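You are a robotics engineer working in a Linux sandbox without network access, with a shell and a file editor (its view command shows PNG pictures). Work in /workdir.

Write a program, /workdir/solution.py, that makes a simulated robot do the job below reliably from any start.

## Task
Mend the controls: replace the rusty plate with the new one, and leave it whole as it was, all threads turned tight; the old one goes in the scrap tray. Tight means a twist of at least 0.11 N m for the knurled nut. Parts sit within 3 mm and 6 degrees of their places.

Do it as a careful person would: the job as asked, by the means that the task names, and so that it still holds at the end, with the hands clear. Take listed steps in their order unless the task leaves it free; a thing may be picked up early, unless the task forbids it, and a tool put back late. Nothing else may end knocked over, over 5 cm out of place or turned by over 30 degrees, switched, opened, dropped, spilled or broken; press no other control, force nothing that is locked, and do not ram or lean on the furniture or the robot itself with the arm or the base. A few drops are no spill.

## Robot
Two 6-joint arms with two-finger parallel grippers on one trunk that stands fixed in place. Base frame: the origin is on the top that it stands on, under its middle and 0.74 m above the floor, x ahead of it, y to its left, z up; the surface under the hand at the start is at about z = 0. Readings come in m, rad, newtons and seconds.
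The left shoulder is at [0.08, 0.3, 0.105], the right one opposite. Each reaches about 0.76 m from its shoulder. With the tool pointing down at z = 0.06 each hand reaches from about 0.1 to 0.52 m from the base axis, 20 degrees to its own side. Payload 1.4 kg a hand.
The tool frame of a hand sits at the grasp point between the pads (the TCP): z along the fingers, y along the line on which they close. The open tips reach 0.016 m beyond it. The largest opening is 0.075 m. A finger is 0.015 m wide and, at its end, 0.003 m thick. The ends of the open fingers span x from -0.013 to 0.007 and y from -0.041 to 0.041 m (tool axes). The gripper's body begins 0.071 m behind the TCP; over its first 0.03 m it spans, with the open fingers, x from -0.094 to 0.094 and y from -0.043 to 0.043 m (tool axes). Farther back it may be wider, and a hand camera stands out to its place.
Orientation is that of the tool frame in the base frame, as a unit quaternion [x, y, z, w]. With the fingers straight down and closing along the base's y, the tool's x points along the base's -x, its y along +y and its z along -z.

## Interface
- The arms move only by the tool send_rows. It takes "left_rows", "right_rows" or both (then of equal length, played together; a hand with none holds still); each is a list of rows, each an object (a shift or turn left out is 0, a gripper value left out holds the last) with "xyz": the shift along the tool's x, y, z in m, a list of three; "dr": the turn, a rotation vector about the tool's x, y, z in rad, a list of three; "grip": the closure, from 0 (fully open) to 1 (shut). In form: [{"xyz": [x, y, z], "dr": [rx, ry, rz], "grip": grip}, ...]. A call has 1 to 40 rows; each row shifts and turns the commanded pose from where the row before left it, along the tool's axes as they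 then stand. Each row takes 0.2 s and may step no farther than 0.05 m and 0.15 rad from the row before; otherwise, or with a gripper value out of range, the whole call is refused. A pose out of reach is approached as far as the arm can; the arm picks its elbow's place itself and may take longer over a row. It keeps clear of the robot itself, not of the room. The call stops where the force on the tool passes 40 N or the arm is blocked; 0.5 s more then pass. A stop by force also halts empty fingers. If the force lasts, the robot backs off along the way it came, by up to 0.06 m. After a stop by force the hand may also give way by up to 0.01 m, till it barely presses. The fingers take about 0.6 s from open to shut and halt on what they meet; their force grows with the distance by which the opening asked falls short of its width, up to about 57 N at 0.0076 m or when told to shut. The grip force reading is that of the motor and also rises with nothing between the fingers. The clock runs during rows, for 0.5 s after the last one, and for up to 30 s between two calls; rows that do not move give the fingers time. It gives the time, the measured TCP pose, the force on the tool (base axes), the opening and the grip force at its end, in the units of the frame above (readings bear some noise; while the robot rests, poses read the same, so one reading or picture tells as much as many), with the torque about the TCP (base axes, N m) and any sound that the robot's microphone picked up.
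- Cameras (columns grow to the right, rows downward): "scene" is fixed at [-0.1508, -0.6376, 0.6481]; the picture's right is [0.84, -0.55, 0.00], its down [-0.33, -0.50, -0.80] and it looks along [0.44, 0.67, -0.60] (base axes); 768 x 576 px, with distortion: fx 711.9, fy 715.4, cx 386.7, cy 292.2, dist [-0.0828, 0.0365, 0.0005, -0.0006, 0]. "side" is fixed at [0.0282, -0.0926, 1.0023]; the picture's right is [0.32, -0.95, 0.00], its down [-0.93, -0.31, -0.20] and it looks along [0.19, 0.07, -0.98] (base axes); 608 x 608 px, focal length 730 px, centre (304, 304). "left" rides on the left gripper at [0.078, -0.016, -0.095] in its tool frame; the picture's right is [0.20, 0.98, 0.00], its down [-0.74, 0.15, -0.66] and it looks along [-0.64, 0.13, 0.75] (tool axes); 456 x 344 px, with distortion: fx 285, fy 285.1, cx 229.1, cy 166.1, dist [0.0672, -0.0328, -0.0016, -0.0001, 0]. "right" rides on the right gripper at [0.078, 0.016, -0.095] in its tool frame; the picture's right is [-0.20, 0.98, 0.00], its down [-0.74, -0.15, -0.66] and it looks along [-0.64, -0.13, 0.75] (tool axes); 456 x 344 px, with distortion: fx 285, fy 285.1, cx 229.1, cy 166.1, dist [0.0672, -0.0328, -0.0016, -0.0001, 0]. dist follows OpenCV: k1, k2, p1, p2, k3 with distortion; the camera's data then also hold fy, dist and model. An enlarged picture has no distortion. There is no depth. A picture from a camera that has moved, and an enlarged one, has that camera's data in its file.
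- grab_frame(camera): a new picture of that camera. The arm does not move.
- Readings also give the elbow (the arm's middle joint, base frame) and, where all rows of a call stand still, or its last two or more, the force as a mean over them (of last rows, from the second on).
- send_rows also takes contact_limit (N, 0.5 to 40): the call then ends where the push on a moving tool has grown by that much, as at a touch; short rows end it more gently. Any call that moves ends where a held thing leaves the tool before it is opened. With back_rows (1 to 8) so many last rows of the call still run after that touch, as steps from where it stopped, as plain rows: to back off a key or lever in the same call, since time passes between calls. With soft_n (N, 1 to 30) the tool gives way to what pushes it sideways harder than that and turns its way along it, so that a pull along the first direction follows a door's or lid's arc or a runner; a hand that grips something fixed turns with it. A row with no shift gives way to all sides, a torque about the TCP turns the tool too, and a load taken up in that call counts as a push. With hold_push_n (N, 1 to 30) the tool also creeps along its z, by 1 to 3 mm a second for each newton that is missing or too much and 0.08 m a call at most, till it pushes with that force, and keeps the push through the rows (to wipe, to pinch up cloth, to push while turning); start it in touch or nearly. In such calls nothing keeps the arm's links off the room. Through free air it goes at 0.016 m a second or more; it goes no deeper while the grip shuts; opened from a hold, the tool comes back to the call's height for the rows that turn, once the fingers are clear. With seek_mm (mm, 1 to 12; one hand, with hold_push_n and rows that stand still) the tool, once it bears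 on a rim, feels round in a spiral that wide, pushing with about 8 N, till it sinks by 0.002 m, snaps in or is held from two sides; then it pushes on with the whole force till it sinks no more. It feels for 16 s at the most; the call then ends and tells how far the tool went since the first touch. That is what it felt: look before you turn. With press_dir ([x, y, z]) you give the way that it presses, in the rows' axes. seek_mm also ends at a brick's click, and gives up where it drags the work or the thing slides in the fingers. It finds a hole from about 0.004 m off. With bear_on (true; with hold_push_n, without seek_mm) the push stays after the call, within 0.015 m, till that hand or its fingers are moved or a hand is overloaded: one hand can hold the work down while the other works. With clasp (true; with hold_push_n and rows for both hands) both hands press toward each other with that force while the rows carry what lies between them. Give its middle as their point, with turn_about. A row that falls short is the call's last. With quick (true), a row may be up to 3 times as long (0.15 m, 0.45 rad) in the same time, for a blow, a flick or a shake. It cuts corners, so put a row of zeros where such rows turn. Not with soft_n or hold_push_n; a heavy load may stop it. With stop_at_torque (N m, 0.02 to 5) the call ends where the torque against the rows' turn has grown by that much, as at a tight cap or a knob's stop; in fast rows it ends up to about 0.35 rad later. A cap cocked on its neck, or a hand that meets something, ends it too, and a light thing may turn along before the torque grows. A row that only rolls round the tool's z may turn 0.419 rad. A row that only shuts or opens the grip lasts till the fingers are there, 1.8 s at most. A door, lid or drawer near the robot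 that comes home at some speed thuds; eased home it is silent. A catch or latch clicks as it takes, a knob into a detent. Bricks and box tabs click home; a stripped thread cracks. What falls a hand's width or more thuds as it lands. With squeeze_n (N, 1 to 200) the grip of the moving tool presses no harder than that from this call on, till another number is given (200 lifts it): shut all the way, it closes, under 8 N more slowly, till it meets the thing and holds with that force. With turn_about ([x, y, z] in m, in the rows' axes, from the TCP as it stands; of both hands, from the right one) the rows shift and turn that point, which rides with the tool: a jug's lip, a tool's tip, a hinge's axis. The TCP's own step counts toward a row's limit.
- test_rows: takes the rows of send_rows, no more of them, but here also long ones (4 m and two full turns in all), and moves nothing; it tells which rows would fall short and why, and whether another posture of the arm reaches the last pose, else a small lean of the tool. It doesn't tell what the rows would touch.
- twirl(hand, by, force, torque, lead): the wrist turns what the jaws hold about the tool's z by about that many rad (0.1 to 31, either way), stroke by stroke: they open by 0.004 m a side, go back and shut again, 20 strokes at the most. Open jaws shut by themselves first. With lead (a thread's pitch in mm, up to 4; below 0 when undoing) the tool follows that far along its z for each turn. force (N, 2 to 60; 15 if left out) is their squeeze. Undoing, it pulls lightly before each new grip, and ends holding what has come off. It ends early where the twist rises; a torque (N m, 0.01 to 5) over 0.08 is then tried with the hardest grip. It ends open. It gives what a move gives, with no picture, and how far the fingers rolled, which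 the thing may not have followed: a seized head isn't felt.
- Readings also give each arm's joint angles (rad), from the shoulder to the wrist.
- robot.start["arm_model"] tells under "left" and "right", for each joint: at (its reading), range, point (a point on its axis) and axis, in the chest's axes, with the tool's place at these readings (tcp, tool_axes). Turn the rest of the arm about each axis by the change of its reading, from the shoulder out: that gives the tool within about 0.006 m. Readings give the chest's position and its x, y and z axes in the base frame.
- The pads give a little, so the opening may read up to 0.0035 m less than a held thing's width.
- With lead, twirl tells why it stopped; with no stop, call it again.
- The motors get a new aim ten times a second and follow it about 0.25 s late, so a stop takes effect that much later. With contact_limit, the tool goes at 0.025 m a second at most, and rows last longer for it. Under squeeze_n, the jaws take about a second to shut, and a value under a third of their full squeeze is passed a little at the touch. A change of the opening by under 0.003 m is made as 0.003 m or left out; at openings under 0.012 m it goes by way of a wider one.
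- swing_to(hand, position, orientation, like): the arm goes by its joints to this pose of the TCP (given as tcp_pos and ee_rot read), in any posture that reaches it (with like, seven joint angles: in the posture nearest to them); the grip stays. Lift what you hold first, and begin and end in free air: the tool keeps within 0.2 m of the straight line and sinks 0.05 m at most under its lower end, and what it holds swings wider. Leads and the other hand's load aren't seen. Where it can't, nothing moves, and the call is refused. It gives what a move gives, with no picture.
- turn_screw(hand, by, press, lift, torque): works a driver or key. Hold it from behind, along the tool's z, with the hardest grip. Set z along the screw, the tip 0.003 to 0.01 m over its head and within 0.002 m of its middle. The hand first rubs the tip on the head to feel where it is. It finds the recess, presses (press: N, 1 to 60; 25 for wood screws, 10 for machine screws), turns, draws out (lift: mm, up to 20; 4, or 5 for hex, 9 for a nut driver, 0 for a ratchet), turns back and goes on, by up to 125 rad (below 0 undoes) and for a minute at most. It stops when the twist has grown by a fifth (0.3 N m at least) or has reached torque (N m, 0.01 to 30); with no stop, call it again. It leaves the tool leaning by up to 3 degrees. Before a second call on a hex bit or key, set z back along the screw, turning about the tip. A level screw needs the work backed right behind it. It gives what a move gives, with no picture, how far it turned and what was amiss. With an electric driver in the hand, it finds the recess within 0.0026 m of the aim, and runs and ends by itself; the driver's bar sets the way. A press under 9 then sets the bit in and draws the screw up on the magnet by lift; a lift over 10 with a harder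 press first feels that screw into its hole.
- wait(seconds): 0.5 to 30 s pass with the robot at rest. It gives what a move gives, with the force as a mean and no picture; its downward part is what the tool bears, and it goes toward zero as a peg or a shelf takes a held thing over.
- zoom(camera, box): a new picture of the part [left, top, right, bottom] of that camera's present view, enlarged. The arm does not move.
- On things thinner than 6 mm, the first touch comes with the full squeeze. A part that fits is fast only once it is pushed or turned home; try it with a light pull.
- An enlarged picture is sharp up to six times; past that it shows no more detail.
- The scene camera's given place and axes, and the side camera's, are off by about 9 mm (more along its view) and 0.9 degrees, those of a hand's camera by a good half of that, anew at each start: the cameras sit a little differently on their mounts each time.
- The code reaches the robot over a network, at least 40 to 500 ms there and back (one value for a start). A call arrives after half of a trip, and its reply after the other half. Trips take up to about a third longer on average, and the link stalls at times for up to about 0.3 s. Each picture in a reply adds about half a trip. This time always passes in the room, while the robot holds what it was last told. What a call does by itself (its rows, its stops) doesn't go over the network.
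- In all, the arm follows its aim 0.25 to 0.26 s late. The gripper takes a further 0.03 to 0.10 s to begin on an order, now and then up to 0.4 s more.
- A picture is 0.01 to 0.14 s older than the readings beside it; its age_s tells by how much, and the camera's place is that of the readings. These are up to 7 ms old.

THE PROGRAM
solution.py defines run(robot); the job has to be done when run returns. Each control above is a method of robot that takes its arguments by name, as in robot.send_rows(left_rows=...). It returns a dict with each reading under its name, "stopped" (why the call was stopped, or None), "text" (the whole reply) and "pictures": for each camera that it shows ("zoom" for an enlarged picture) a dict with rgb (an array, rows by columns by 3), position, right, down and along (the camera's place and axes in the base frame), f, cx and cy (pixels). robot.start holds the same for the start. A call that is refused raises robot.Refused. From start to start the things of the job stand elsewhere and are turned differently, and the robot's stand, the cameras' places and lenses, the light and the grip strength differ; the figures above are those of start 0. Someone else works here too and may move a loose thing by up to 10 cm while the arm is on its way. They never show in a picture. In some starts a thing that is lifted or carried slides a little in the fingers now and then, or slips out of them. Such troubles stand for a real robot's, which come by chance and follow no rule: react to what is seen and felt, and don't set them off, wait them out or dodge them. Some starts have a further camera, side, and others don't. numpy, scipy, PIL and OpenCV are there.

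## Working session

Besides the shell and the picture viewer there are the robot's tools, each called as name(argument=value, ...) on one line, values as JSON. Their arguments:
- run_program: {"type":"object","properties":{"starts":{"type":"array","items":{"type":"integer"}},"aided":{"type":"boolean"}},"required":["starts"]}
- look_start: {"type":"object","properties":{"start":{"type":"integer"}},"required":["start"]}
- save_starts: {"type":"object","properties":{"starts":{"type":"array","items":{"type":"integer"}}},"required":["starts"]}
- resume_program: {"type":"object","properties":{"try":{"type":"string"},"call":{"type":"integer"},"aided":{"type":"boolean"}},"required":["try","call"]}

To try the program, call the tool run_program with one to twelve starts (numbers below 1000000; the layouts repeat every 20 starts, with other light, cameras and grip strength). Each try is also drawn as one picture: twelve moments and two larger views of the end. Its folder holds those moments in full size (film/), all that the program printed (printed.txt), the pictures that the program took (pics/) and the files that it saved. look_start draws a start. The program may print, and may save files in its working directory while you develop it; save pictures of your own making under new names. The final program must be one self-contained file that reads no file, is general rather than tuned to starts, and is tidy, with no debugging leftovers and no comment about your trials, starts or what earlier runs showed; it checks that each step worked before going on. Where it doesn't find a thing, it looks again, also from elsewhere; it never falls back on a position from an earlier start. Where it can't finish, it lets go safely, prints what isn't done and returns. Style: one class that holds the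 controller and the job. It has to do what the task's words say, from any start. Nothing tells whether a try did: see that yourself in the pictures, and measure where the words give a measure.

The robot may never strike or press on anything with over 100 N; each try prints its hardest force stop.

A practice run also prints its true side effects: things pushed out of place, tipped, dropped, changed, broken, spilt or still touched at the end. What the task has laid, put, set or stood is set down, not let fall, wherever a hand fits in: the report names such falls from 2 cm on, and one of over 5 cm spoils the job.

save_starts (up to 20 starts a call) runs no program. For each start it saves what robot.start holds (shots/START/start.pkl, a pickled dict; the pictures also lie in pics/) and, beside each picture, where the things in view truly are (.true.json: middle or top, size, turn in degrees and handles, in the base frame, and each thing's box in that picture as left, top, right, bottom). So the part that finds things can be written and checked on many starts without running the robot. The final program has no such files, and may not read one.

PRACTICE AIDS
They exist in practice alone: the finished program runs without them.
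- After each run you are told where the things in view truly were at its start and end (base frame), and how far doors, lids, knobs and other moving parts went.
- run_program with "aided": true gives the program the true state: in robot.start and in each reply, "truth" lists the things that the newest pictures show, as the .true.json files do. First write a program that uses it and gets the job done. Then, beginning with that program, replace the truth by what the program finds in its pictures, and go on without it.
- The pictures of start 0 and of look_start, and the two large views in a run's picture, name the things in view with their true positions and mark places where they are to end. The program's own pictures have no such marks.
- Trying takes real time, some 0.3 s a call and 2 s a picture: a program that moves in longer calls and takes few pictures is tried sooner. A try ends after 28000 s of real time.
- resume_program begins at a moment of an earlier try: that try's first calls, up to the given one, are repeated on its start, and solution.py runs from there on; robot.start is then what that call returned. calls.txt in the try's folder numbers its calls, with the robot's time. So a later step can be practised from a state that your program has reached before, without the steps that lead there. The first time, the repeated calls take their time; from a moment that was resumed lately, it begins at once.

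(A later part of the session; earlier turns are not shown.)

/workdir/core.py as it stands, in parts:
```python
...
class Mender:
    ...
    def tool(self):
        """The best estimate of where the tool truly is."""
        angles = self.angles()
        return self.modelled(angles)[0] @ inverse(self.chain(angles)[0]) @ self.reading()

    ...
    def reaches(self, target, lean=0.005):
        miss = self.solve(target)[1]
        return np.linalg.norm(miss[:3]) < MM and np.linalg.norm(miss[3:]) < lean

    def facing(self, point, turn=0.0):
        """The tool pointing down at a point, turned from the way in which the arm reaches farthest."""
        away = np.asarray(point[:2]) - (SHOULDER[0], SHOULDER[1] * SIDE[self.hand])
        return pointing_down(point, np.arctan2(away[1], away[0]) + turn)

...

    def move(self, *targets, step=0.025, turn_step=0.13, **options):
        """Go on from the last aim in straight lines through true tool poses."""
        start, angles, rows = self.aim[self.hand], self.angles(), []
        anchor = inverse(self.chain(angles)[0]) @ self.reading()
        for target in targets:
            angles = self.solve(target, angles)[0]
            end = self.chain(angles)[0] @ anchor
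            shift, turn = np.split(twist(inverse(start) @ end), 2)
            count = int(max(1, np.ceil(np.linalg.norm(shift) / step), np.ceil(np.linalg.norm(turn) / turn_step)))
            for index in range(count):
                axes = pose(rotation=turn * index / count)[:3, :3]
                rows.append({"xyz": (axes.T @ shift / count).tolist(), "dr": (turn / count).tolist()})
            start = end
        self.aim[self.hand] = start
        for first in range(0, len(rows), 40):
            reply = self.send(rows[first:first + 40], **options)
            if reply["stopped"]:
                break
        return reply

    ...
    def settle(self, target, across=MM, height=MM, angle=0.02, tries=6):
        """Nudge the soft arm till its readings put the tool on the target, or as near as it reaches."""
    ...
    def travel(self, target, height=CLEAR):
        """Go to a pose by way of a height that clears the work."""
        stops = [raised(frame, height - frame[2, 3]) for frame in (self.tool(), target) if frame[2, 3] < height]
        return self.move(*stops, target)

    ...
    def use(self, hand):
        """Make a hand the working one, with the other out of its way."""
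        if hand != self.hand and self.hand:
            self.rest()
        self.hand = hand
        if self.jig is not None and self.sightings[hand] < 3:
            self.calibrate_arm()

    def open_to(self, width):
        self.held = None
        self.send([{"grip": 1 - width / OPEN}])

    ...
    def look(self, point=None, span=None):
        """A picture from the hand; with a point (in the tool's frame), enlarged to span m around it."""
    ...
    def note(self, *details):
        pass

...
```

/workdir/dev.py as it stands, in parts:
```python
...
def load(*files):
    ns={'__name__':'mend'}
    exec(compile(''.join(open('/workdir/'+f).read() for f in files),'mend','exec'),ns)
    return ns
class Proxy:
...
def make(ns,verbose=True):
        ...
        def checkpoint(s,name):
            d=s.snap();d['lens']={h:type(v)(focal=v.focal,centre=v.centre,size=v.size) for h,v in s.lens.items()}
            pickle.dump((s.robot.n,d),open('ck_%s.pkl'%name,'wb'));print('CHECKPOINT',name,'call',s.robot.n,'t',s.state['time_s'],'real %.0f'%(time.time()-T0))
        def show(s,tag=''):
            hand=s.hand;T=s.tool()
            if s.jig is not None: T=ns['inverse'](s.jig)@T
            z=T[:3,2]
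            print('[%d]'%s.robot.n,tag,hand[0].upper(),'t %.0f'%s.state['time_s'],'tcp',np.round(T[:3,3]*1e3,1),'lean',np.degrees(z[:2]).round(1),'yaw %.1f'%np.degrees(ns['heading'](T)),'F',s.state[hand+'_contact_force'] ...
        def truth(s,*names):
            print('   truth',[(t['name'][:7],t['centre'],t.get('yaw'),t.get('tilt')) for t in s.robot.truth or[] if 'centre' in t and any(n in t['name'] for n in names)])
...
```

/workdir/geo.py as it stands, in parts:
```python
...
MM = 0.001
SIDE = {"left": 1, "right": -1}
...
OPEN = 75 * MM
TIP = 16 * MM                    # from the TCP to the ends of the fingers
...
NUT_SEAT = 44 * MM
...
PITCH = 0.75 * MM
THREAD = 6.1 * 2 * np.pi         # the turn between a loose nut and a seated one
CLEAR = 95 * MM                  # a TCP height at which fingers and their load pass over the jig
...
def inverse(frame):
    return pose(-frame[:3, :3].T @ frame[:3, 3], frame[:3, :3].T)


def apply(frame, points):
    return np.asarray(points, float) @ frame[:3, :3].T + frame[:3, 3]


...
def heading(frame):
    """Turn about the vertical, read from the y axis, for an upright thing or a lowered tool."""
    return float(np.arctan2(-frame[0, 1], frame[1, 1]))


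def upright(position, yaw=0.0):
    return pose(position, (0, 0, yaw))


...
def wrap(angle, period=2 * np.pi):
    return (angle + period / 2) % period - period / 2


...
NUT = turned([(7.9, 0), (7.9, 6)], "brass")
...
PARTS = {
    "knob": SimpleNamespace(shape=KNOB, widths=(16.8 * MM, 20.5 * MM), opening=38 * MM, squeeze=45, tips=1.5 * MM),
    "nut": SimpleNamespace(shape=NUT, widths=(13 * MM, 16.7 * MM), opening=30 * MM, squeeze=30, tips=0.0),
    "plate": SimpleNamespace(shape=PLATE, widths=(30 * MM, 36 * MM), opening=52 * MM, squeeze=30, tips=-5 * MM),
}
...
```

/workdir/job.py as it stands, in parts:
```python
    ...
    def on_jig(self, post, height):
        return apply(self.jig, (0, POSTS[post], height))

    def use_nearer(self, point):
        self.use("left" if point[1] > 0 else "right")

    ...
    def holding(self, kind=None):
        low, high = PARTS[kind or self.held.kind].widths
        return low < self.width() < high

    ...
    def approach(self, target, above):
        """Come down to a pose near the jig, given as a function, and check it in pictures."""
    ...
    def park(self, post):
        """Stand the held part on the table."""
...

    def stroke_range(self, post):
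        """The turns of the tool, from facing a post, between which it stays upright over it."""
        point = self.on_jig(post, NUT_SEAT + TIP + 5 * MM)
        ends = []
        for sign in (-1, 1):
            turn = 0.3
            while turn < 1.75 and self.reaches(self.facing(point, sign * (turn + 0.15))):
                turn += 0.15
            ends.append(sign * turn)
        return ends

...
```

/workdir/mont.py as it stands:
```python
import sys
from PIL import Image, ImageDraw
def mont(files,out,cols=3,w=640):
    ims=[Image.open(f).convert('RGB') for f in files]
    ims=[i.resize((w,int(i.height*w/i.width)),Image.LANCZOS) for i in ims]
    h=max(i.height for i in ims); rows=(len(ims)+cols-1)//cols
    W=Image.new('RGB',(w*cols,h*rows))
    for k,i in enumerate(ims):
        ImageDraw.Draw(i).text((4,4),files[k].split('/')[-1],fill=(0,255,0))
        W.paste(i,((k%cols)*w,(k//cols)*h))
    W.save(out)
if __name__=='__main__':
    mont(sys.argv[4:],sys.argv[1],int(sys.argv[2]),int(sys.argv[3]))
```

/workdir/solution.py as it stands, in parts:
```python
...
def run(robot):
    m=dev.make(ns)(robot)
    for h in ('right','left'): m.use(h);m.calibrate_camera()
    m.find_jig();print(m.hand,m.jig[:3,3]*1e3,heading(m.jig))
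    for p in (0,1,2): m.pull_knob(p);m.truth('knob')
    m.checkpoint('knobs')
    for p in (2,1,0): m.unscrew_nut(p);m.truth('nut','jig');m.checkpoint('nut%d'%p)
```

```bash
cd /workdir && python3 -c "
import pickle,numpy as np
s=pickle.load(open('shots/5/start.pkl','rb'))
m=s['arm_model']['left']
for k,v in m.items(): print(k,v)
"; grep -n "says\|STOPPED" runs/015_start5/printed.txt | head -30; sed -n 1,60p runs/015_start5/printed.txt | cut -c1-220; ls runs/015_start5/ov | tr '\n' ' '
```

```text
at [0.00593, 0.43581, 0.0, 1.30673, 1.41372, 1.56731, 0.00855]
range [[-2.58309, 3.01942], [-1.53589, 2.05949], [0.0, 0.0], [0.03491, 3.05433], [-1.53589, 1.53589], [0.03491, 3.10669], [-2.05949, 2.05949]]
point [[0.06, 0.3, -0.0409], [0.08, 0.2999, 0.0], [0.08, 0.2999, 0.0], [0.1914, 0.2992, 0.2394], [0.4431, 0.2977, 0.2566], [0.4815, 0.2975, 0.182], [0.4415, 0.2976, 0.1473]]
axis [[0.0, 0.0, -1.0], [0.0059, 1.0, 0.0], [0.0, 0.0, 0.0], [0.0059, 1.0, 0.0], [0.0059, 1.0, 0.0], [0.9999, -0.0059, -0.0148], [0.0148, 0.0035, 0.9999]]
slides [False, False, False, False, False, False, False]
tcp [0.3955, 0.297, 0.017]
tool_axes [[-0.9999, -0.0026, 0.0148], [-0.0026, 1.0, -0.0034], [-0.0148, -0.0035, -0.9999]]
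5:   [31] send_rows says: heard: pop
10:   [52] send_rows says: heard: pop
18:   [81] send_rows says: heard: pop
   [4] fit tips share 1.00 n 152 sigma [0.13 0.18 0.19] at [ 282.83 -323.55  143.29]
   [9] fit tips share 1.00 n 154 sigma [0.13 0.15 0.17] at [278.23 325.3  141.88]
   [13] fit jig share 1.00 n 264 sigma [0.12 0.08 0.2 ] at [275.69  45.3   -0.59]
left [275.69  45.3    0.  ] 0.0571328547415006
   [31] send_rows says: heard: pop
[33] bare: shown 1.00 odd 0.000 light 0.14 L t 39 tcp [80.2 46.3 93.4] lean [-0.4  0.1] yaw -38.3 F [-8.1, 4.8, -3.5] Tz -0.05 w 17.7 43.3
[35] parking L t 43 tcp [80.3 45.7 17.1] lean [-0.  -0.2] yaw -38.2 F [0.8, -0.7, 2.0] Tz 0.02 w 17.7 43.2
   [38] fit knob share 0.58 n 59 sigma [0.44 0.19 0.99] at [80.02 47.57  0.27]
   truth [('dome kn', [0.362, 0.079, 0.009], -81.0, 0), ('dome kn', [0.282, 0.03, 0.062], -90.0, 0), ('dome kn', [0.282, -0.018, 0.062], -90.0, 0)]
   [52] send_rows says: heard: pop
[54] bare: shown 1.00 odd 0.000 light 0.05 L t 65 tcp [74.9 -0.2 93.7] lean [ 1.  -0.4] yaw -44.1 F [-7.7, 6.4, -3.1] Tz 0.0 w 18.0 42.9
[56] parking L t 69 tcp [76.8 -2.5 17.5] lean [-0.   0.5] yaw -44.1 F [1.2, -1.8, 1.3] Tz 0.01 w 18.0 42.6
   [59] fit knob share 0.91 n 95 sigma [0.3  0.16 0.72] at [75.56 -1.99  0.7 ]
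   truth [('dome kn', [0.362, 0.079, 0.009], -81.0, 0), ('dome kn', [0.358, 0.028, 0.009], -81.0, 0), ('dome kn', [0.282, -0.018, 0.062], -90.0, 0)]
   [62] fit jig share 0.98 n 278 sigma [0.11 0.09 0.2 ] at [ 6.81 -6.68  3.13]
   [71] fit jig share 0.87 n 223 sigma [0.1 0.1 0.2] at [ 1.19 -1.44  0.02]
   [74] fit jig share 0.87 n 244 sigma [0.08 0.09 0.17] at [-0.2   0.16 -0.48]
   [81] send_rows says: heard: pop
[83] bare: shown 1.00 odd 0.000 light -0.04 R t 105 tcp [ 74.5 -46.1  94.8] lean [-0.1  0.3] yaw 42.4 F [-5.6, -5.1, -3.1] Tz 0.03 w 17.7 42.9
[86] parking R t 110 tcp [ 77.6 -46.6  17.8] lean [-0.2  0.2] yaw 42.2 F [-4.3, -3.0, 0.8] Tz -0.05 w 17.7 42.8
   [89] fit knob share 0.81 n 84 sigma [0.28 0.19 0.71] at [ 75.9  -47.83   0.2 ]
   truth [('dome kn', [0.362, 0.079, 0.009], -81.0, 0), ('dome kn', [0.358, 0.028, 0.009], -81.0, 0), ('dome kn', [0.36, -0.015, 0.009], -97.0, 0)]
CHECKPOINT knobs call 89 t 112.8 real 109
[99] back R t 126 tcp [ -5.7 -42.7  60.1] lean [-1.3  0.5] yaw -51.5 F [3.4, 4.5, 1.7] Tz 0.06 w 25.8 0.0
[100] shut R t 128 tcp [ -4.6 -43.1  59.7] lean [-0.8  0.5] yaw -51.9 F [-1.4, 1.2, 1.3] Tz -0.01 w 14.7 56.1
[101] rolled R t 131 tcp [  5.1 -47.4  61.7] lean [ 1.5 -0.2] yaw 153.0 F [4.3, 2.4, 5.1] Tz -0.05 w 14.7 56.2
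[103] back R t 137 tcp [ -5.9 -45.3  59.8] lean [-1.1  0.4] yaw -51.5 F [3.0, 3.4, 1.4] Tz 0.06 w 25.5 0.0
[104] shut R t 139 tcp [ -2.8 -45.7  59.7] lean [-0.8  0.7] yaw -52.1 F [1.5, 1.5, 1.6] Tz 0.04 w 14.7 26.8
[105] rolled R t 142 tcp [  2.3 -46.4  61.6] lean [0.5 0.1] yaw 153.3 F [1.7, 2.8, 5.2] Tz -0.06 w 14.7 26.5
[107] back R t 148 tcp [ -4.2 -43.6  59.9] lean [-1.3  0.4] yaw -51.5 F [2.1, 4.1, 2.4] Tz 0.04 w 25.8 0.0
[108] shut R t 150 tcp [ -3.8 -44.2  59.6] lean [-1.1  0.4] yaw -51.9 F [-4.7, -3.2, -0.9] Tz -0.03 w 15.0 26.4
[109] rolled R t 154 tcp [  4.6 -47.3  61.7] lean [ 0.8 -0. ] yaw 153.0 F [1.7, 3.6, 2.7] Tz -0.08 w 15.0 27.6
[111] back R t 159 tcp [ -4.8 -44.4  59.9] lean [-1.3 -0. ] yaw -52.0 F [-0.5, 0.8, 2.1] Tz 0.08 w 25.8 0.0
[112] shut R t 160 tcp [ -3.1 -45.   59.8] lean [-0.7  0.3] yaw -52.2 F [0.6, 1.4, 0.4] Tz 0.0 w 15.0 26.4
[113] rolled R t 164 tcp [  3.6 -46.6  61.5] lean [ 0.5 -0.2] yaw 153.4 F [2.6, 5.2, 3.5] Tz -0.08 w 15.0 25.4
[115] back R t 169 tcp [ -4.3 -43.9  59.9] lean [-0.7  0.3] yaw -51.4 F [2.3, 3.6, 2.8] Tz 0.08 w 25.8 0.0
[116] shut R t 170 tcp [ -3.6 -45.2  59.7] lean [-0.7  0.4] yaw -52.0 F [-2.5, -2.2, 0.3] Tz -0.01 w 15.3 26.1
[117] rolled R t 174 tcp [  3.6 -46.8  61.5] lean [0.9 0.1] yaw 153.2 F [2.2, 4.4, 2.9] Tz -0.03 w 15.3 26.4
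[119] back R t 179 tcp [ -3.5 -44.4  59.9] lean [-0.6  0.4] yaw -52.0 F [4.7, 4.1, 1.6] Tz 0.03 w 26.1 0.0
[120] shut R t 181 tcp [ -3.5 -44.9  59.5] lean [-0.5  0.5] yaw -52.0 F [0.2, 1.5, 1.5] Tz -0.02 w 15.0 26.5
[121] rolled R t 185 tcp [  3.9 -47.   61.7] lean [ 0.8 -0.3] yaw 152.9 F [1.5, 3.8, 3.6] Tz -0.08 w 15.0 26.0
[123] back R t 190 tcp [ -5.1 -43.4  59.8] lean [-1.   0.6] yaw -51.6 F [3.2, 4.3, 1.4] Tz 0.08 w 26.1 0.0
[124] shut R t 192 tcp [ -3.9 -43.8  59.5] lean [-0.9  0.5] yaw -51.9 F [0.8, 0.6, 0.0] Tz 0.02 w 15.0 27.0
[125] rolled R t 196 tcp [  5.2 -47.5  61.4] lean [ 1.1 -0.2] yaw 152.9 F [3.7, 3.6, 3.9] Tz -0.08 w 15.0 27.6
[127] back R t 201 tcp [ -7.  -42.5  59.8] lean [-1.4  0.5] yaw -51.5 F [-2.7, -1.5, 2.6] Tz 0.08 w 25.8 0.0
[128] shut R t 202 tcp [ -4.3 -43.4  59.9] lean [-0.7  0.6] yaw -52.2 F [1.6, 2.3, 0.6] Tz 0.06 w 15.0 26.8
[129] rolled R t 206 tcp [  4.6 -47.2  61.5] lean [ 1.  -0.2] yaw 153.2 F [1.7, 3.5, 3.4] Tz -0.09 w 15.0 26.7
[131] back R t 211 tcp [ -3.5 -43.4  59.7] lean [-0.8  0.4] yaw -51.4 F [0.9, 1.6, 1.7] Tz 0.05 w 25.8 0.0
[132] shut R t 213 tcp [ -3.1 -45.4  59.6] lean [-0.8  0.2] yaw -51.9 F [-2.0, -0.8, -0.7] Tz 0.04 w 15.0 26.3
[133] rolled R t 217 tcp [  3.1 -46.4  61.5] lean [ 0.7 -0.3] yaw 153.1 F [-0.8, -2.6, 1.0] Tz -0.04 w 15.0 25.9
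[135] back R t 222 tcp [ -3.  -43.4  59.7] lean [-0.7  0.4] yaw -51.8 F [-0.4, -1.2, -0.9] Tz 0.08 w 25.8 0.1
[136] shut R t 223 tcp [ -3.5 -44.6  59.6] lean [-0.8  0.4] yaw -52.2 F [0.6, 1.7, 1.6] Tz 0.03 w 15.0 27.0
[137] rolled R t 227 tcp [  4.4 -46.9  61.5] lean [ 1.  -0.1] yaw 153.3 F [1.8, 4.2, 3.0] Tz -0.11 w 15.0 26.9
[139] back R t 232 tcp [ -6.3 -43.2  59.8] lean [-1.6  0.3] yaw -51.8 F [0.7, 1.1, 3.6] Tz 0.09 w 26.1 0.1
[140] shut R t 234 tcp [ -3.8 -43.7  59.8] lean [-0.9  0.5] yaw -51.9 F [0.0, 2.7, 0.8] Tz -0.04 w 15.3 26.3
[141] rolled R t 238 tcp [  5.  -47.5  61.5] lean [1.4 0.1] yaw 153.3 F [2.3, 4.2, 1.2] Tz -0.09 w 15.3 26.7
[142] pulled R t 239 tcp [  2.9 -48.7  66.5] lean [ 0.9 -0.6] yaw 153.6 F [-0.8, -3.6, -1.6] Tz -0.01 w 15.3 26.3
[145] bare: shown 1.00 odd 0.000 light -0.08 R t 245 tcp [-76.3 -53.4  91.3] lean [-0.2 -1.9] yaw 61.3 F [3.3, 6.1, 2.4] Tz 0.08 w 15.0 28.1
[147] parking R t 249 tcp [-79.  -52.8  17.2] lean [-0.  -1.7] yaw 61.5 F [1.0, 1.6, 4.6] Tz 0.02 w 15.0 28.0
   [150] fit nut share 0.97 n 78 sigma [0.31 0.36 0.65] at [-75.78 -48.79   0.67]
0004_tips.jpg 0009_tips.jpg 0013_jig.jpg 0015_jig.jpg 0017_jig.jpg 0019_jig.jpg 0021_jig.jpg 0024_jig.jpg 0026_jig.jpg 0038_knob.jpg 0041_jig.jpg 0044_jig.jpg 0059_knob.jpg 0062_jig.jpg 0064_jig.jpg 0066_jig.jpg 0068_jig.jpg 0071_jig.jpg 0074_jig.jpg 0089_knob.jpg 0092_jig.jpg 0095_jig.jpg 0150_nut.jpg 0154_jig.jpg 0157_jig.jpg 0338_nut.jpg 0341_jig.jpg 0345_jig.jpg 0399_nut.jpg 
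```

```bash
cd /workdir && python3 - <<'E'
import cv2,numpy as np,glob
fs=sorted(glob.glob('runs/015_start5/ov/*jig*.jpg'))
print(len(fs))
sel=[fs[i] for i in (0,2,4,len(fs)-4,len(fs)-2,len(fs)-1)]
print(sel)
import subprocess;subprocess.run(['python3','mont.py','v/a.png','3','600']+sel)
E
```

```text
21
['runs/015_start5/ov/0013_jig.jpg', 'runs/015_start5/ov/0017_jig.jpg', 'runs/015_start5/ov/0021_jig.jpg', 'runs/015_start5/ov/0154_jig.jpg', 'runs/015_start5/ov/0341_jig.jpg', 'runs/015_start5/ov/0345_jig.jpg']
```

View /workdir/v/a.png

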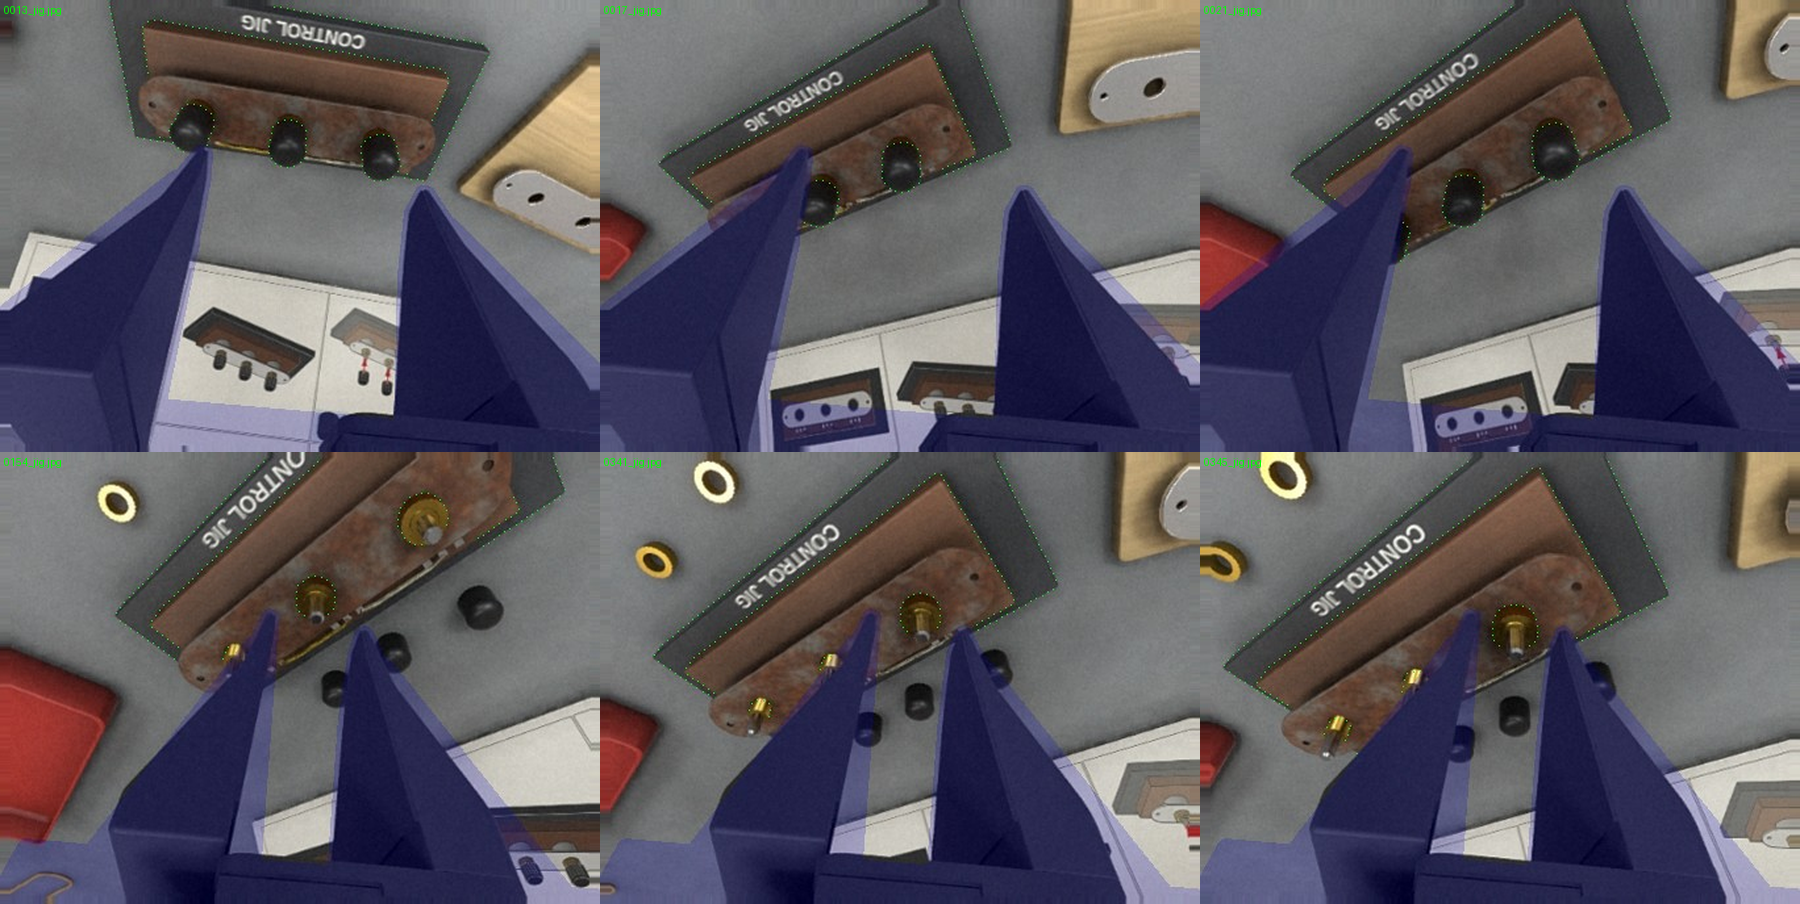

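```bash
cd /workdir && cat > t13.py <<'E'
import json,numpy as np,glob
for s in range(20):
    T={}
    for f in glob.glob(f'shots/{s}/pics/*.true.json'):
        for t in json.load(open(f))['things']:
            if 'centre' in t: T[t['name']]=t
    j=T['control jig'];p=T['new plate'];tr=T['scrap tray']
    nu=np.degrees(np.arctan2(p['centre'][1]-.3,p['centre'][0]-.06))
    nj=np.degrees(np.arctan2(j['centre'][1]-.3,j['centre'][0]-.06))
    nt=np.degrees(np.arctan2(tr['centre'][1]+.3,tr['centre'][0]-.06))
    print(s,j['centre'][:2],j['yaw'],'plate',p['centre'][:2],p['yaw'],'turn %.0f'%(p['yaw']-nu),'dist %.2f'%np.hypot(p['centre'][1]-.3,p['centre'][0]-.06),'| jig L dist %.2f R %.2f'%(np.hypot(j['centre'][1]-.3,j['centre'][0]-.06),np.hypot(j['centre'][1]+.3,j['centre'][0]-.06)),'| tray',tr['centre'][:2],'turn %.0f'%(tr['yaw']+180-nt),'dist %.2f'%np.hypot(tr['centre'][1]+.3,tr['centre'][0]-.06))
E
python3 t13.py; python3 - <<'E'
import cv2,json,glob,numpy as np
ims=[]
for s in (0,3,5,9,12,16):
    for cam in ('scene',):
        t=[x for x in json.load(open(f'/workdir/shots/{s}/pics/000_{cam}.true.json'))['things'] if x['name']=='control parts board'][0]
        im=cv2.imread(f'/workdir/shots/{s}/pics/000_{cam}.png');l,u,r,b=t['box'];l=max(l-10,0);u=max(u-10,0)
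        ims.append(cv2.resize(im[u:u+130,l:l+173],(600,450),interpolation=cv2.INTER_CUBIC))
cv2.imwrite('/workdir/v/a.png',np.vstack([np.hstack(ims[:3]),np.hstack(ims[3:])]))
E
```

```text
0 [0.232, -0.02] -90.0 plate [0.272, 0.197] -127.0 turn -101 dist 0.24 | jig L dist 0.36 R 0.33 | tray [0.274, -0.266] turn 96 dist 0.22
1 [0.232, 0.08] -90.0 plate [0.286, 0.306] -99.0 turn -101 dist 0.23 | jig L dist 0.28 R 0.42 | tray [0.209, -0.197] turn 81 dist 0.18
2 [0.282, 0.08] -90.0 plate [0.291, 0.33] -102.0 turn -109 dist 0.23 | jig L dist 0.31 R 0.44 | tray [0.297, -0.166] turn 60 dist 0.27Traceback (most recent call last):
  File "/workdir/t13.py", line 7, in <module>
    j=T['control jig'];p=T['new plate'];tr=T['scrap tray']
                                           ~^^^^^^^^^^^^^^
KeyError: 'scrap tray'
```

View /workdir/v/a.png

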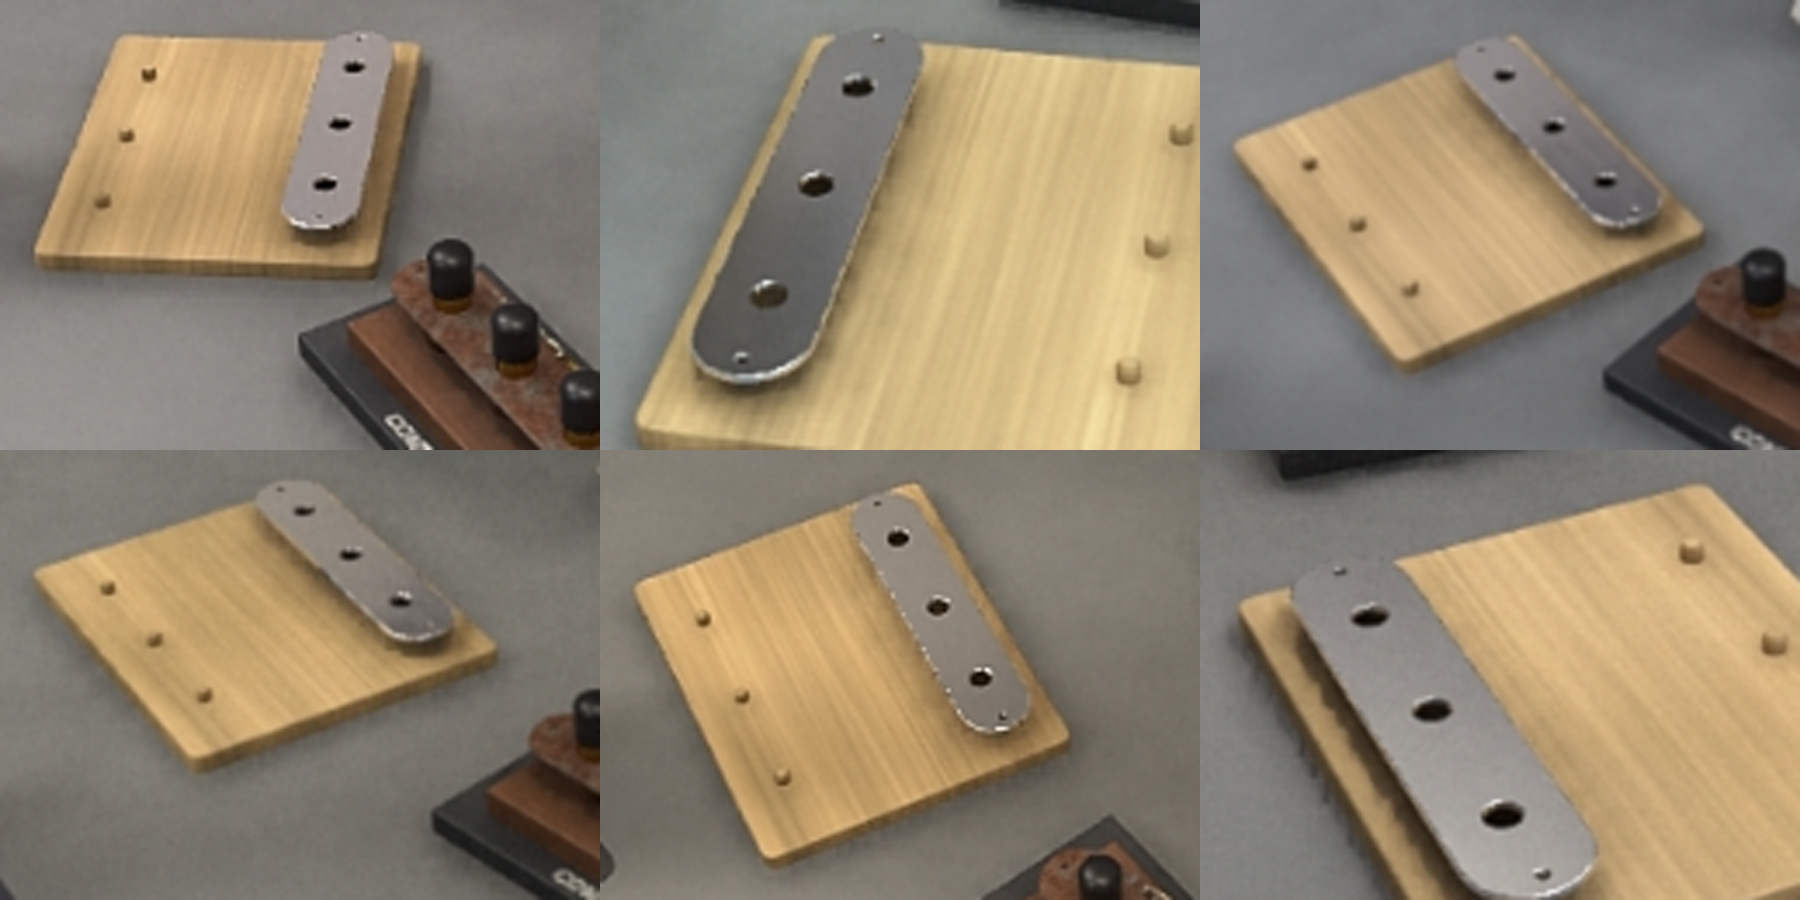

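```bash
cd /workdir && sed -i "s/tr=T\['scrap tray'\]/tr=T.get('scrap tray',dict(centre=[0,0],yaw=0))/" t13.py && python3 t13.py; ls runs; ls runs/00[1-5]*/pics | head -50
```

```text
0 [0.232, -0.02] -90.0 plate [0.272, 0.197] -127.0 turn -101 dist 0.24 | jig L dist 0.36 R 0.33 | tray [0.274, -0.266] turn 96 dist 0.22
1 [0.232, 0.08] -90.0 plate [0.286, 0.306] -99.0 turn -101 dist 0.23 | jig L dist 0.28 R 0.42 | tray [0.209, -0.197] turn 81 dist 0.18
2 [0.282, 0.08] -90.0 plate [0.291, 0.33] -102.0 turn -109 dist 0.23 | jig L dist 0.31 R 0.44 | tray [0.297, -0.166] turn 60 dist 0.27
3 [0.282, 0.13] -90.0 plate [0.339, 0.36] -83.0 turn -95 dist 0.29 | jig L dist 0.28 R 0.48 | tray [0, 0] turn 79 dist 0.31
4 [0.232, -0.02] -90.0 plate [0.263, 0.229] -87.0 turn -68 dist 0.22 | jig L dist 0.36 R 0.33 | tray [0.244, -0.26] turn 71 dist 0.19
5 [0.282, 0.03] -90.0 plate [0.337, 0.251] -108.0 turn -98 dist 0.28 | jig L dist 0.35 R 0.40 | tray [0.255, -0.243] turn 89 dist 0.20
6 [0.232, 0.08] -90.0 plate [0.249, 0.334] -91.0 turn -101 dist 0.19 | jig L dist 0.28 R 0.42 | tray [0.183, -0.208] turn 48 dist 0.15
7 [0.282, -0.07] -90.0 plate [0.306, 0.212] -72.0 turn -52 dist 0.26 | jig L dist 0.43 R 0.32 | tray [0.281, -0.309] turn 78 dist 0.22
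8 [0.282, 0.13] -90.0 plate [0.291, 0.404] -59.0 turn -83 dist 0.25 | jig L dist 0.28 R 0.48 | tray [0, 0] turn 79 dist 0.31
9 [0.282, 0.03] -90.0 plate [0.335, 0.293] -103.0 turn -102 dist 0.28 | jig L dist 0.35 R 0.40 | tray [0.253, -0.263] turn 81 dist 0.20
10 [0.232, 0.13] -90.0 plate [0.283, 0.343] -110.0 turn -121 dist 0.23 | jig L dist 0.24 R 0.46 | tray [0, 0] turn 79 dist 0.31
11 [0.282, 0.03] -90.0 plate [0.297, 0.24] -91.0 turn -77 dist 0.24 | jig L dist 0.35 R 0.40 | tray [0.325, -0.196] turn 72 dist 0.28
12 [0.232, -0.02] -90.0 plate [0.284, 0.22] -102.0 turn -82 dist 0.24 | jig L dist 0.36 R 0.33 | tray [0.276, -0.256] turn 58 dist 0.22
13 [0.282, 0.08] -90.0 plate [0.306, 0.331] -82.0 turn -89 dist 0.25 | jig L dist 0.31 R 0.44 | tray [0.267, -0.17] turn 33 dist 0.24
14 [0.282, 0.03] -90.0 plate [0.309, 0.278] -93.0 turn -88 dist 0.25 | jig L dist 0.35 R 0.40 | tray [0.251, -0.226] turn 73 dist 0.20
15 [0.232, 0.03] -90.0 plate [0.285, 0.289] -95.0 turn -92 dist 0.23 | jig L dist 0.32 R 0.37 | tray [0.211, -0.206] turn 44 dist 0.18
16 [0.282, 0.03] -90.0 plate [0.321, 0.289] -85.0 turn -83 dist 0.26 | jig L dist 0.35 R 0.40 | tray [0.24, -0.236] turn 63 dist 0.19
17 [0.282, 0.08] -90.0 plate [0.309, 0.317] -76.0 turn -80 dist 0.25 | jig L dist 0.31 R 0.44 | tray [0.316, -0.206] turn 57 dist 0.27
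18 [0.282, 0.03] -90.0 plate [0.29, 0.258] -113.0 turn -103 dist 0.23 | jig L dist 0.35 R 0.40 | tray [0.3, -0.26] turn 75 dist 0.24
002_start0
003_start8
004_start0
004_start15
004_start5
004_start7
005_start5
006_start5
007_start5
008_start5
009_start5
010_start5
011_start5
012_start5
013_start5
014_start5
015_start5
runs/002_start0/pics:
000_left.json
000_left.png
000_right.json
000_right.png
000_scene.json
000_scene.png
000_side.json
000_side.png
001_zoom.json
001_zoom.png
002_zoom.json
002_zoom.png
004_left.json
004_left.png
007_left.json
007_left.png
009_left.json
009_left.png
011_left.json
011_left.png
013_zoom.json
013_zoom.png
039_left.json
039_left.png
040_zoom.json
040_zoom.png

runs/003_start8/pics:
000_left.json
000_left.png
000_right.json
000_right.png
000_scene.json
000_scene.png
000_side.json
000_side.png
001_zoom.json
001_zoom.png
002_zoom.json
002_zoom.png
003_zoom.json
003_zoom.png
004_zoom.json
004_zoom.png
009_zoom.json
009_zoom.png
011_zoom.json
011_zoom.png
015_zoom.jsonTraceback (most recent call last):
  File "/workdir/t13.py", line 7, in <module>
    j=T['control jig'];p=T['new plate'];tr=T.get('scrap tray',dict(centre=[0,0],yaw=0))
      ~^^^^^^^^^^^^^^^
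KeyError: 'control jig'
```

```bash
cd /workdir && cp core.py core1.py && cp job.py job1.py && python3 - <<'E'
import re
s=open('core.py').read()
s=s.replace('''    def move(self, *targets, step=0.025, turn_step=0.13, **options):
        """Go on from the last aim in straight lines through true tool poses."""
        start, angles, rows = self.aim[self.hand], self.angles(), []
''','''    def move(self, *targets, step=0.025, turn_step=0.13, opening=None, **options):
        """Go on from the last aim in straight lines through true tool poses, setting the fingers first."""
        start, angles = self.aim[self.hand], self.angles()
        rows = [] if opening is None else [{"grip": 1 - opening / OPEN}]
''')
open('core.py','w').write(s)
s=open('job.py').read()
i=s.index('    def stroke_range')
s=s[:i]+'''    def over_nut(self, post, height, turn=0.0):
        """The tool at a post, with its tips a height above the plate."""
        return self.facing(self.on_jig(post, NUT_SEAT + TIP + height), turn)

    def stroke_range(self, post):
        """The turns of the tool between which it stays upright over a post."""
        ends = []
        for sign in (-1, 1):
            turn = 0.3
            while turn < 1.85 and self.reaches(self.over_nut(post, 8 * MM, sign * (turn + 0.1))):
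                turn += 0.1
            ends.append(sign * turn)
        return ends

    def roll(self, post, end, heights, pace=0.3, **options):
        """Turn the tool about a post, while its tips pass through some heights above the plate."""
        start = wrap(heading(self.tool()) - heading(self.over_nut(post, 0)))
        shares = np.linspace(0, 1, int(max(3, np.ceil(abs(end - start) / pace))) + 1)[1:]
        heights = np.interp(shares, np.linspace(0, 1, len(heights)), heights)
        targets = [self.over_nut(post, height, start + share * (end - start)) for share, height in zip(shares, heights)]
        if pace > 0.13:
            options.update(quick=True, turn_step=0.4)
        return self.move(*targets, **options)

    def wind_back(self, post, turn, rise):
        """Let go of a nut that stands a rise above its seat, and place the fingers for the next stroke."""
        height = max(0.6 * MM, rise - 0.5 * MM)
        self.roll(post, turn, [height + lift * MM for lift in (1, 3, 3, 3, 0)], opening=26 * MM)
        self.note("back")
        self.settle(self.over_nut(post, height, turn), 2 * MM, 0.6 * MM + rise / 4, 0.04)
        self.note("settled")
        return height

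    def unscrew_nut(self, post):
        self.use_nearer(self.on_jig(post, 0))
        self.open_to(PARTS["nut"].opening)
        self.approach(lambda: self.over_nut(post, 3 * MM), 25 * MM)
        self.on_post["nut"][post] = None
        low, high = self.stroke_range(post)
        lead = PITCH * (high - low) / (2 * np.pi)
        rise = 0.0
        for stroke in range(int(2 * THREAD / lead)):
            height = self.wind_back(post, low, rise)
            before = self.tool()
            self.roll(post, high, [height, height + lead], opening=0, squeeze_n=40 if stroke else 60)
            self.note("rolled")
            grip = inverse(before) @ upright(self.on_jig(post, NUT_SEAT + rise), heading(before))
            rise = min(rise + lead, THREAD)
            if rise == THREAD:
                before = self.tool()
                self.move(self.over_nut(post, height + 13 * MM, high), step=0.004)
                self.note("pulled")
                if self.tool()[2, 3] - before[2, 3] > 6 * MM and self.holding("nut"):
                    break
                self.move(self.over_nut(post, height, high), step=0.006)
        grip[1, 3] = 0
        self.held = SimpleNamespace(kind="nut", shape=NUT, grip=grip)
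        self.move(self.facing(self.on_jig(post, CLEAR), high), step=0.006)
        self.on_post["nut"][post] = False
        self.park(post)
'''
open('job.py','w').write(s)
s=open('geo.py').read()
s=s.replace("THREAD = 6.1 * 2 * np.pi         # the turn between a loose nut and a seated one","THREAD = 4.7 * MM                # how far a nut rises from its seat till it is free")
open('geo.py','w').write(s)
E
cat > solution.py <<'E'
import sys; sys.path.insert(0,'/workdir')
import dev
ns=dev.load('geo.py','core.py','job.py');globals().update({k:v for k,v in ns.items() if not k.startswith('__')})
def run(robot):
    m=dev.make(ns)(robot,'015_start5/ck_knobs.pkl')
    for p in (2,1,0): m.unscrew_nut(p);m.truth('nut','jig');m.checkpoint('nut%d'%p)
    for hand,y in (('left',0.245),('right',-0.26)):
        m.use(hand)
        for z,turn in ((0.14,0),(0.12,-1.4*SIDE[hand]),(0.09,-1.6*SIDE[hand])):
            m.open_to(OPEN if z>0.1 else 0.052)
            m.travel(m.facing(apply(m.jig,(0.04*(hand=='left'),y,z)),turn));v=m.look();m.note('view',v);m.show()
    m.checkpoint('looked')
E
```

```text
(no output)
```

resume_program(try="015_start5", call=89, aided=true)

```text
start 5: the program ran to its end; ended at 499 s after 159 calls; force stops 0; side effects: none; picture: runs/016_start5/film.png
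truly, at the start (base frame, m): new plate middle [0.337, 0.251, 0.02], turned -108.0 degrees; knurled nut middle [0.282, 0.078, 0.047], turned -90.0 degrees; dome knob middle [0.282, 0.078, 0.062], turned -90.0 degrees; knurled nut middle [0.282, 0.03, 0.047], turned -90.0 degrees; dome knob middle [0.282, 0.03, 0.062], turned -90.0 degrees; knurled nut middle [0.282, -0.018, 0.047], turned -90.0 degrees; dome knob middle [0.282, -0.018, 0.062], turned -90.0 degrees; rusty plate middle [0.282, 0.03, 0.043], turned -90.0 degrees; scrap tray top [0.255, -0.243, 0.004], turned -75.0 degrees; control parts board middle [0.291, 0.265, 0.01], turned -108.0 degrees; scrap tray middle [0.255, -0.243, 0.014], turned -75.0 degrees; yellow patch lead middle [0.403, -0.516, 0.003]; blue patch lead middle [0.321, -0.516, 0.003]; red patch lead middle [0.239, -0.517, 0.003]; control jig middle [0.282, 0.03, 0.032], turned -90.0 degrees; control leaflet middle [0.565, 0.017, 0.133], turned -95.0 degrees
truly, at the end (base frame, m): new plate middle [0.337, 0.251, 0.02], turned -108.0 degrees; knurled nut middle [0.204, 0.077, 0.003], turned 14.0 degrees; dome knob middle [0.362, 0.079, 0.009], turned -81.0 degrees; knurled nut middle [0.204, 0.032, 0.003], turned 10.0 degrees; dome knob middle [0.358, 0.028, 0.009], turned -81.0 degrees; knurled nut middle [0.203, -0.02, 0.003], turned 40.0 degrees; dome knob middle [0.36, -0.015, 0.009], turned -97.0 degrees; rusty plate middle [0.282, 0.03, 0.043], turned -89.0 degrees; scrap tray top [0.255, -0.243, 0.004], turned -75.0 degrees; scrap tray middle [0.255, -0.243, 0.014], turned -75.0 degrees; control parts board middle [0.291, 0.265, 0.01], turned -108.0 degrees; control jig middle [0.282, 0.03, 0.032], turned -90.0 degrees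; blue patch lead middle [0.321, -0.516, 0.003]; red patch lead middle [0.239, -0.517, 0.003]; yellow patch lead middle [0.403, -0.516, 0.003]; carton middle [0.117, 0.66, 0.011], turned 0.0 degrees
truly, parts that move: shipping box right back ear turns from 90 (shut) to 0 (open) degrees: 0 at the start, 0 to 0 on the way, 0 at the end
7.3 62.9] lean [-0.1 -0. ] yaw -156.3 F [-0.4, -0.9, 0.7] Tz 0.05 w 25.5 0.2
[214] rolled L t 431 tcp [ 0.8 47.7 64.1] lean [0.2 0. ] yaw 60.3 F [3.3, -0.8, 1.1] Tz -0.09 w 14.7 32.6
[215] back L t 435 tcp [ 0.1 47.7 64.3] lean [ 0.  -0.1] yaw -156.6 F [4.3, -4.4, 0.8] Tz 0.09 w 25.8 0.0
[215] settled L t 435 tcp [ 0.1 47.7 64.3] lean [ 0.  -0.1] yaw -156.6 F [4.3, -4.4, 0.8] Tz 0.09 w 25.8 0.0
[216] rolled L t 439 tcp [ 0.8 47.2 64.2] lean [0.1 0. ] yaw 60.1 F [2.1, -1.9, 1.1] Tz -0.06 w 15.0 37.0
[217] back L t 443 tcp [-0.  47.7 65. ] lean [ 0.2 -0.1] yaw -156.5 F [4.2, -4.9, 1.1] Tz 0.06 w 25.8 0.0
[217] settled L t 443 tcp [-0.  47.7 65. ] lean [ 0.2 -0.1] yaw -156.5 F [4.2, -4.9, 1.1] Tz 0.06 w 25.8 0.0
[218] rolled L t 448 tcp [-0.3 46.7 65. ] lean [ 0.2 -0.2] yaw 60.5 F [4.8, -2.9, 0.7] Tz -0.05 w 14.7 33.0
[219] back L t 452 tcp [ 1.  46.7 64.1] lean [0.2 0.1] yaw -156.0 F [1.2, -1.7, -0.1] Tz 0.07 w 25.8 0.1
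[219] settled L t 452 tcp [ 1.  46.7 64.1] lean [0.2 0.1] yaw -156.0 F [1.2, -1.7, -0.1] Tz 0.07 w 25.8 0.1
[220] rolled L t 456 tcp [-0.4 46.9 65.2] lean [-0.  -0.3] yaw 60.3 F [4.0, -3.0, 1.1] Tz -0.04 w 14.4 37.8
[221] pulled L t 457 tcp [-1.5 48.  74.9] lean [-0.2  0.1] yaw 60.6 F [-0.1, -0.5, -1.7] Tz -0.04 w 14.4 37.3
[224] bare: shown 1.00 odd 0.000 light 0.14 L t 463 tcp [-77.6  48.3  96.6] lean [-0.2 -0. ] yaw -60.6 F [4.1, -2.8, 0.7] Tz -0.01 w 14.4 36.8
[226] parking L t 467 tcp [-79.4  47.3  16.4] lean [ 0.2 -0.2] yaw -61.1 F [0.7, -0.2, 1.7] Tz -0.02 w 14.4 37.1
   [229] fit nut share 0.94 n 76 sigma [0.29 0.27 0.61] at [-80.69  48.33   0.1 ]
   truth [('knurled', [0.204, 0.077, 0.003], 14.0, 0), ('knurled', [0.204, 0.032, 0.003], 10.0, 0), ('knurled', [0.203, -0.02, 0.003], 40.0, 0), ('control', [0.282, 0.03, 0.032], -90.0, 0)]
CHECKPOINT nut0 call 229 t 470.0 real 501
[232]  L t 475 tcp [ 39.4 245.4 141.1] lean [0.4 0. ] yaw -6.1 F [-3.9, 0.0, -2.0] Tz -0.01 w 74.4 0.1
[235]  L t 479 tcp [ 41.8 244.8 121.3] lean [ 0.2 -0.2] yaw -85.6 F [4.9, -0.3, 2.4] Tz 0.09 w 74.4 0.0
[238]  L t 483 tcp [ 40.7 245.   91.6] lean [ 0.1 -0.2] yaw -97.1 F [-0.1, -0.2, 0.5] Tz 0.06 w 52.5 0.1
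[242]  R t 490 tcp [  -3.7 -261.3  138.1] lean [0. 0.] yaw 16.5 F [-1.2, -0.8, 0.1] Tz -0.04 w 75.0 0.1
[245]  R t 495 tcp [  -2.6 -260.1  120. ] lean [0.2 0. ] yaw 96.0 F [1.1, -0.1, 0.4] Tz -0.07 w 75.0 0.0
[248]  R t 499 tcp [  -2.  -260.3   90.3] lean [0.1 0.1] yaw 107.8 F [-1.7, 0.0, -1.0] Tz -0.06 w 51.0 0.1
CHECKPOINT looked call 248 t 498.9 real 523
```

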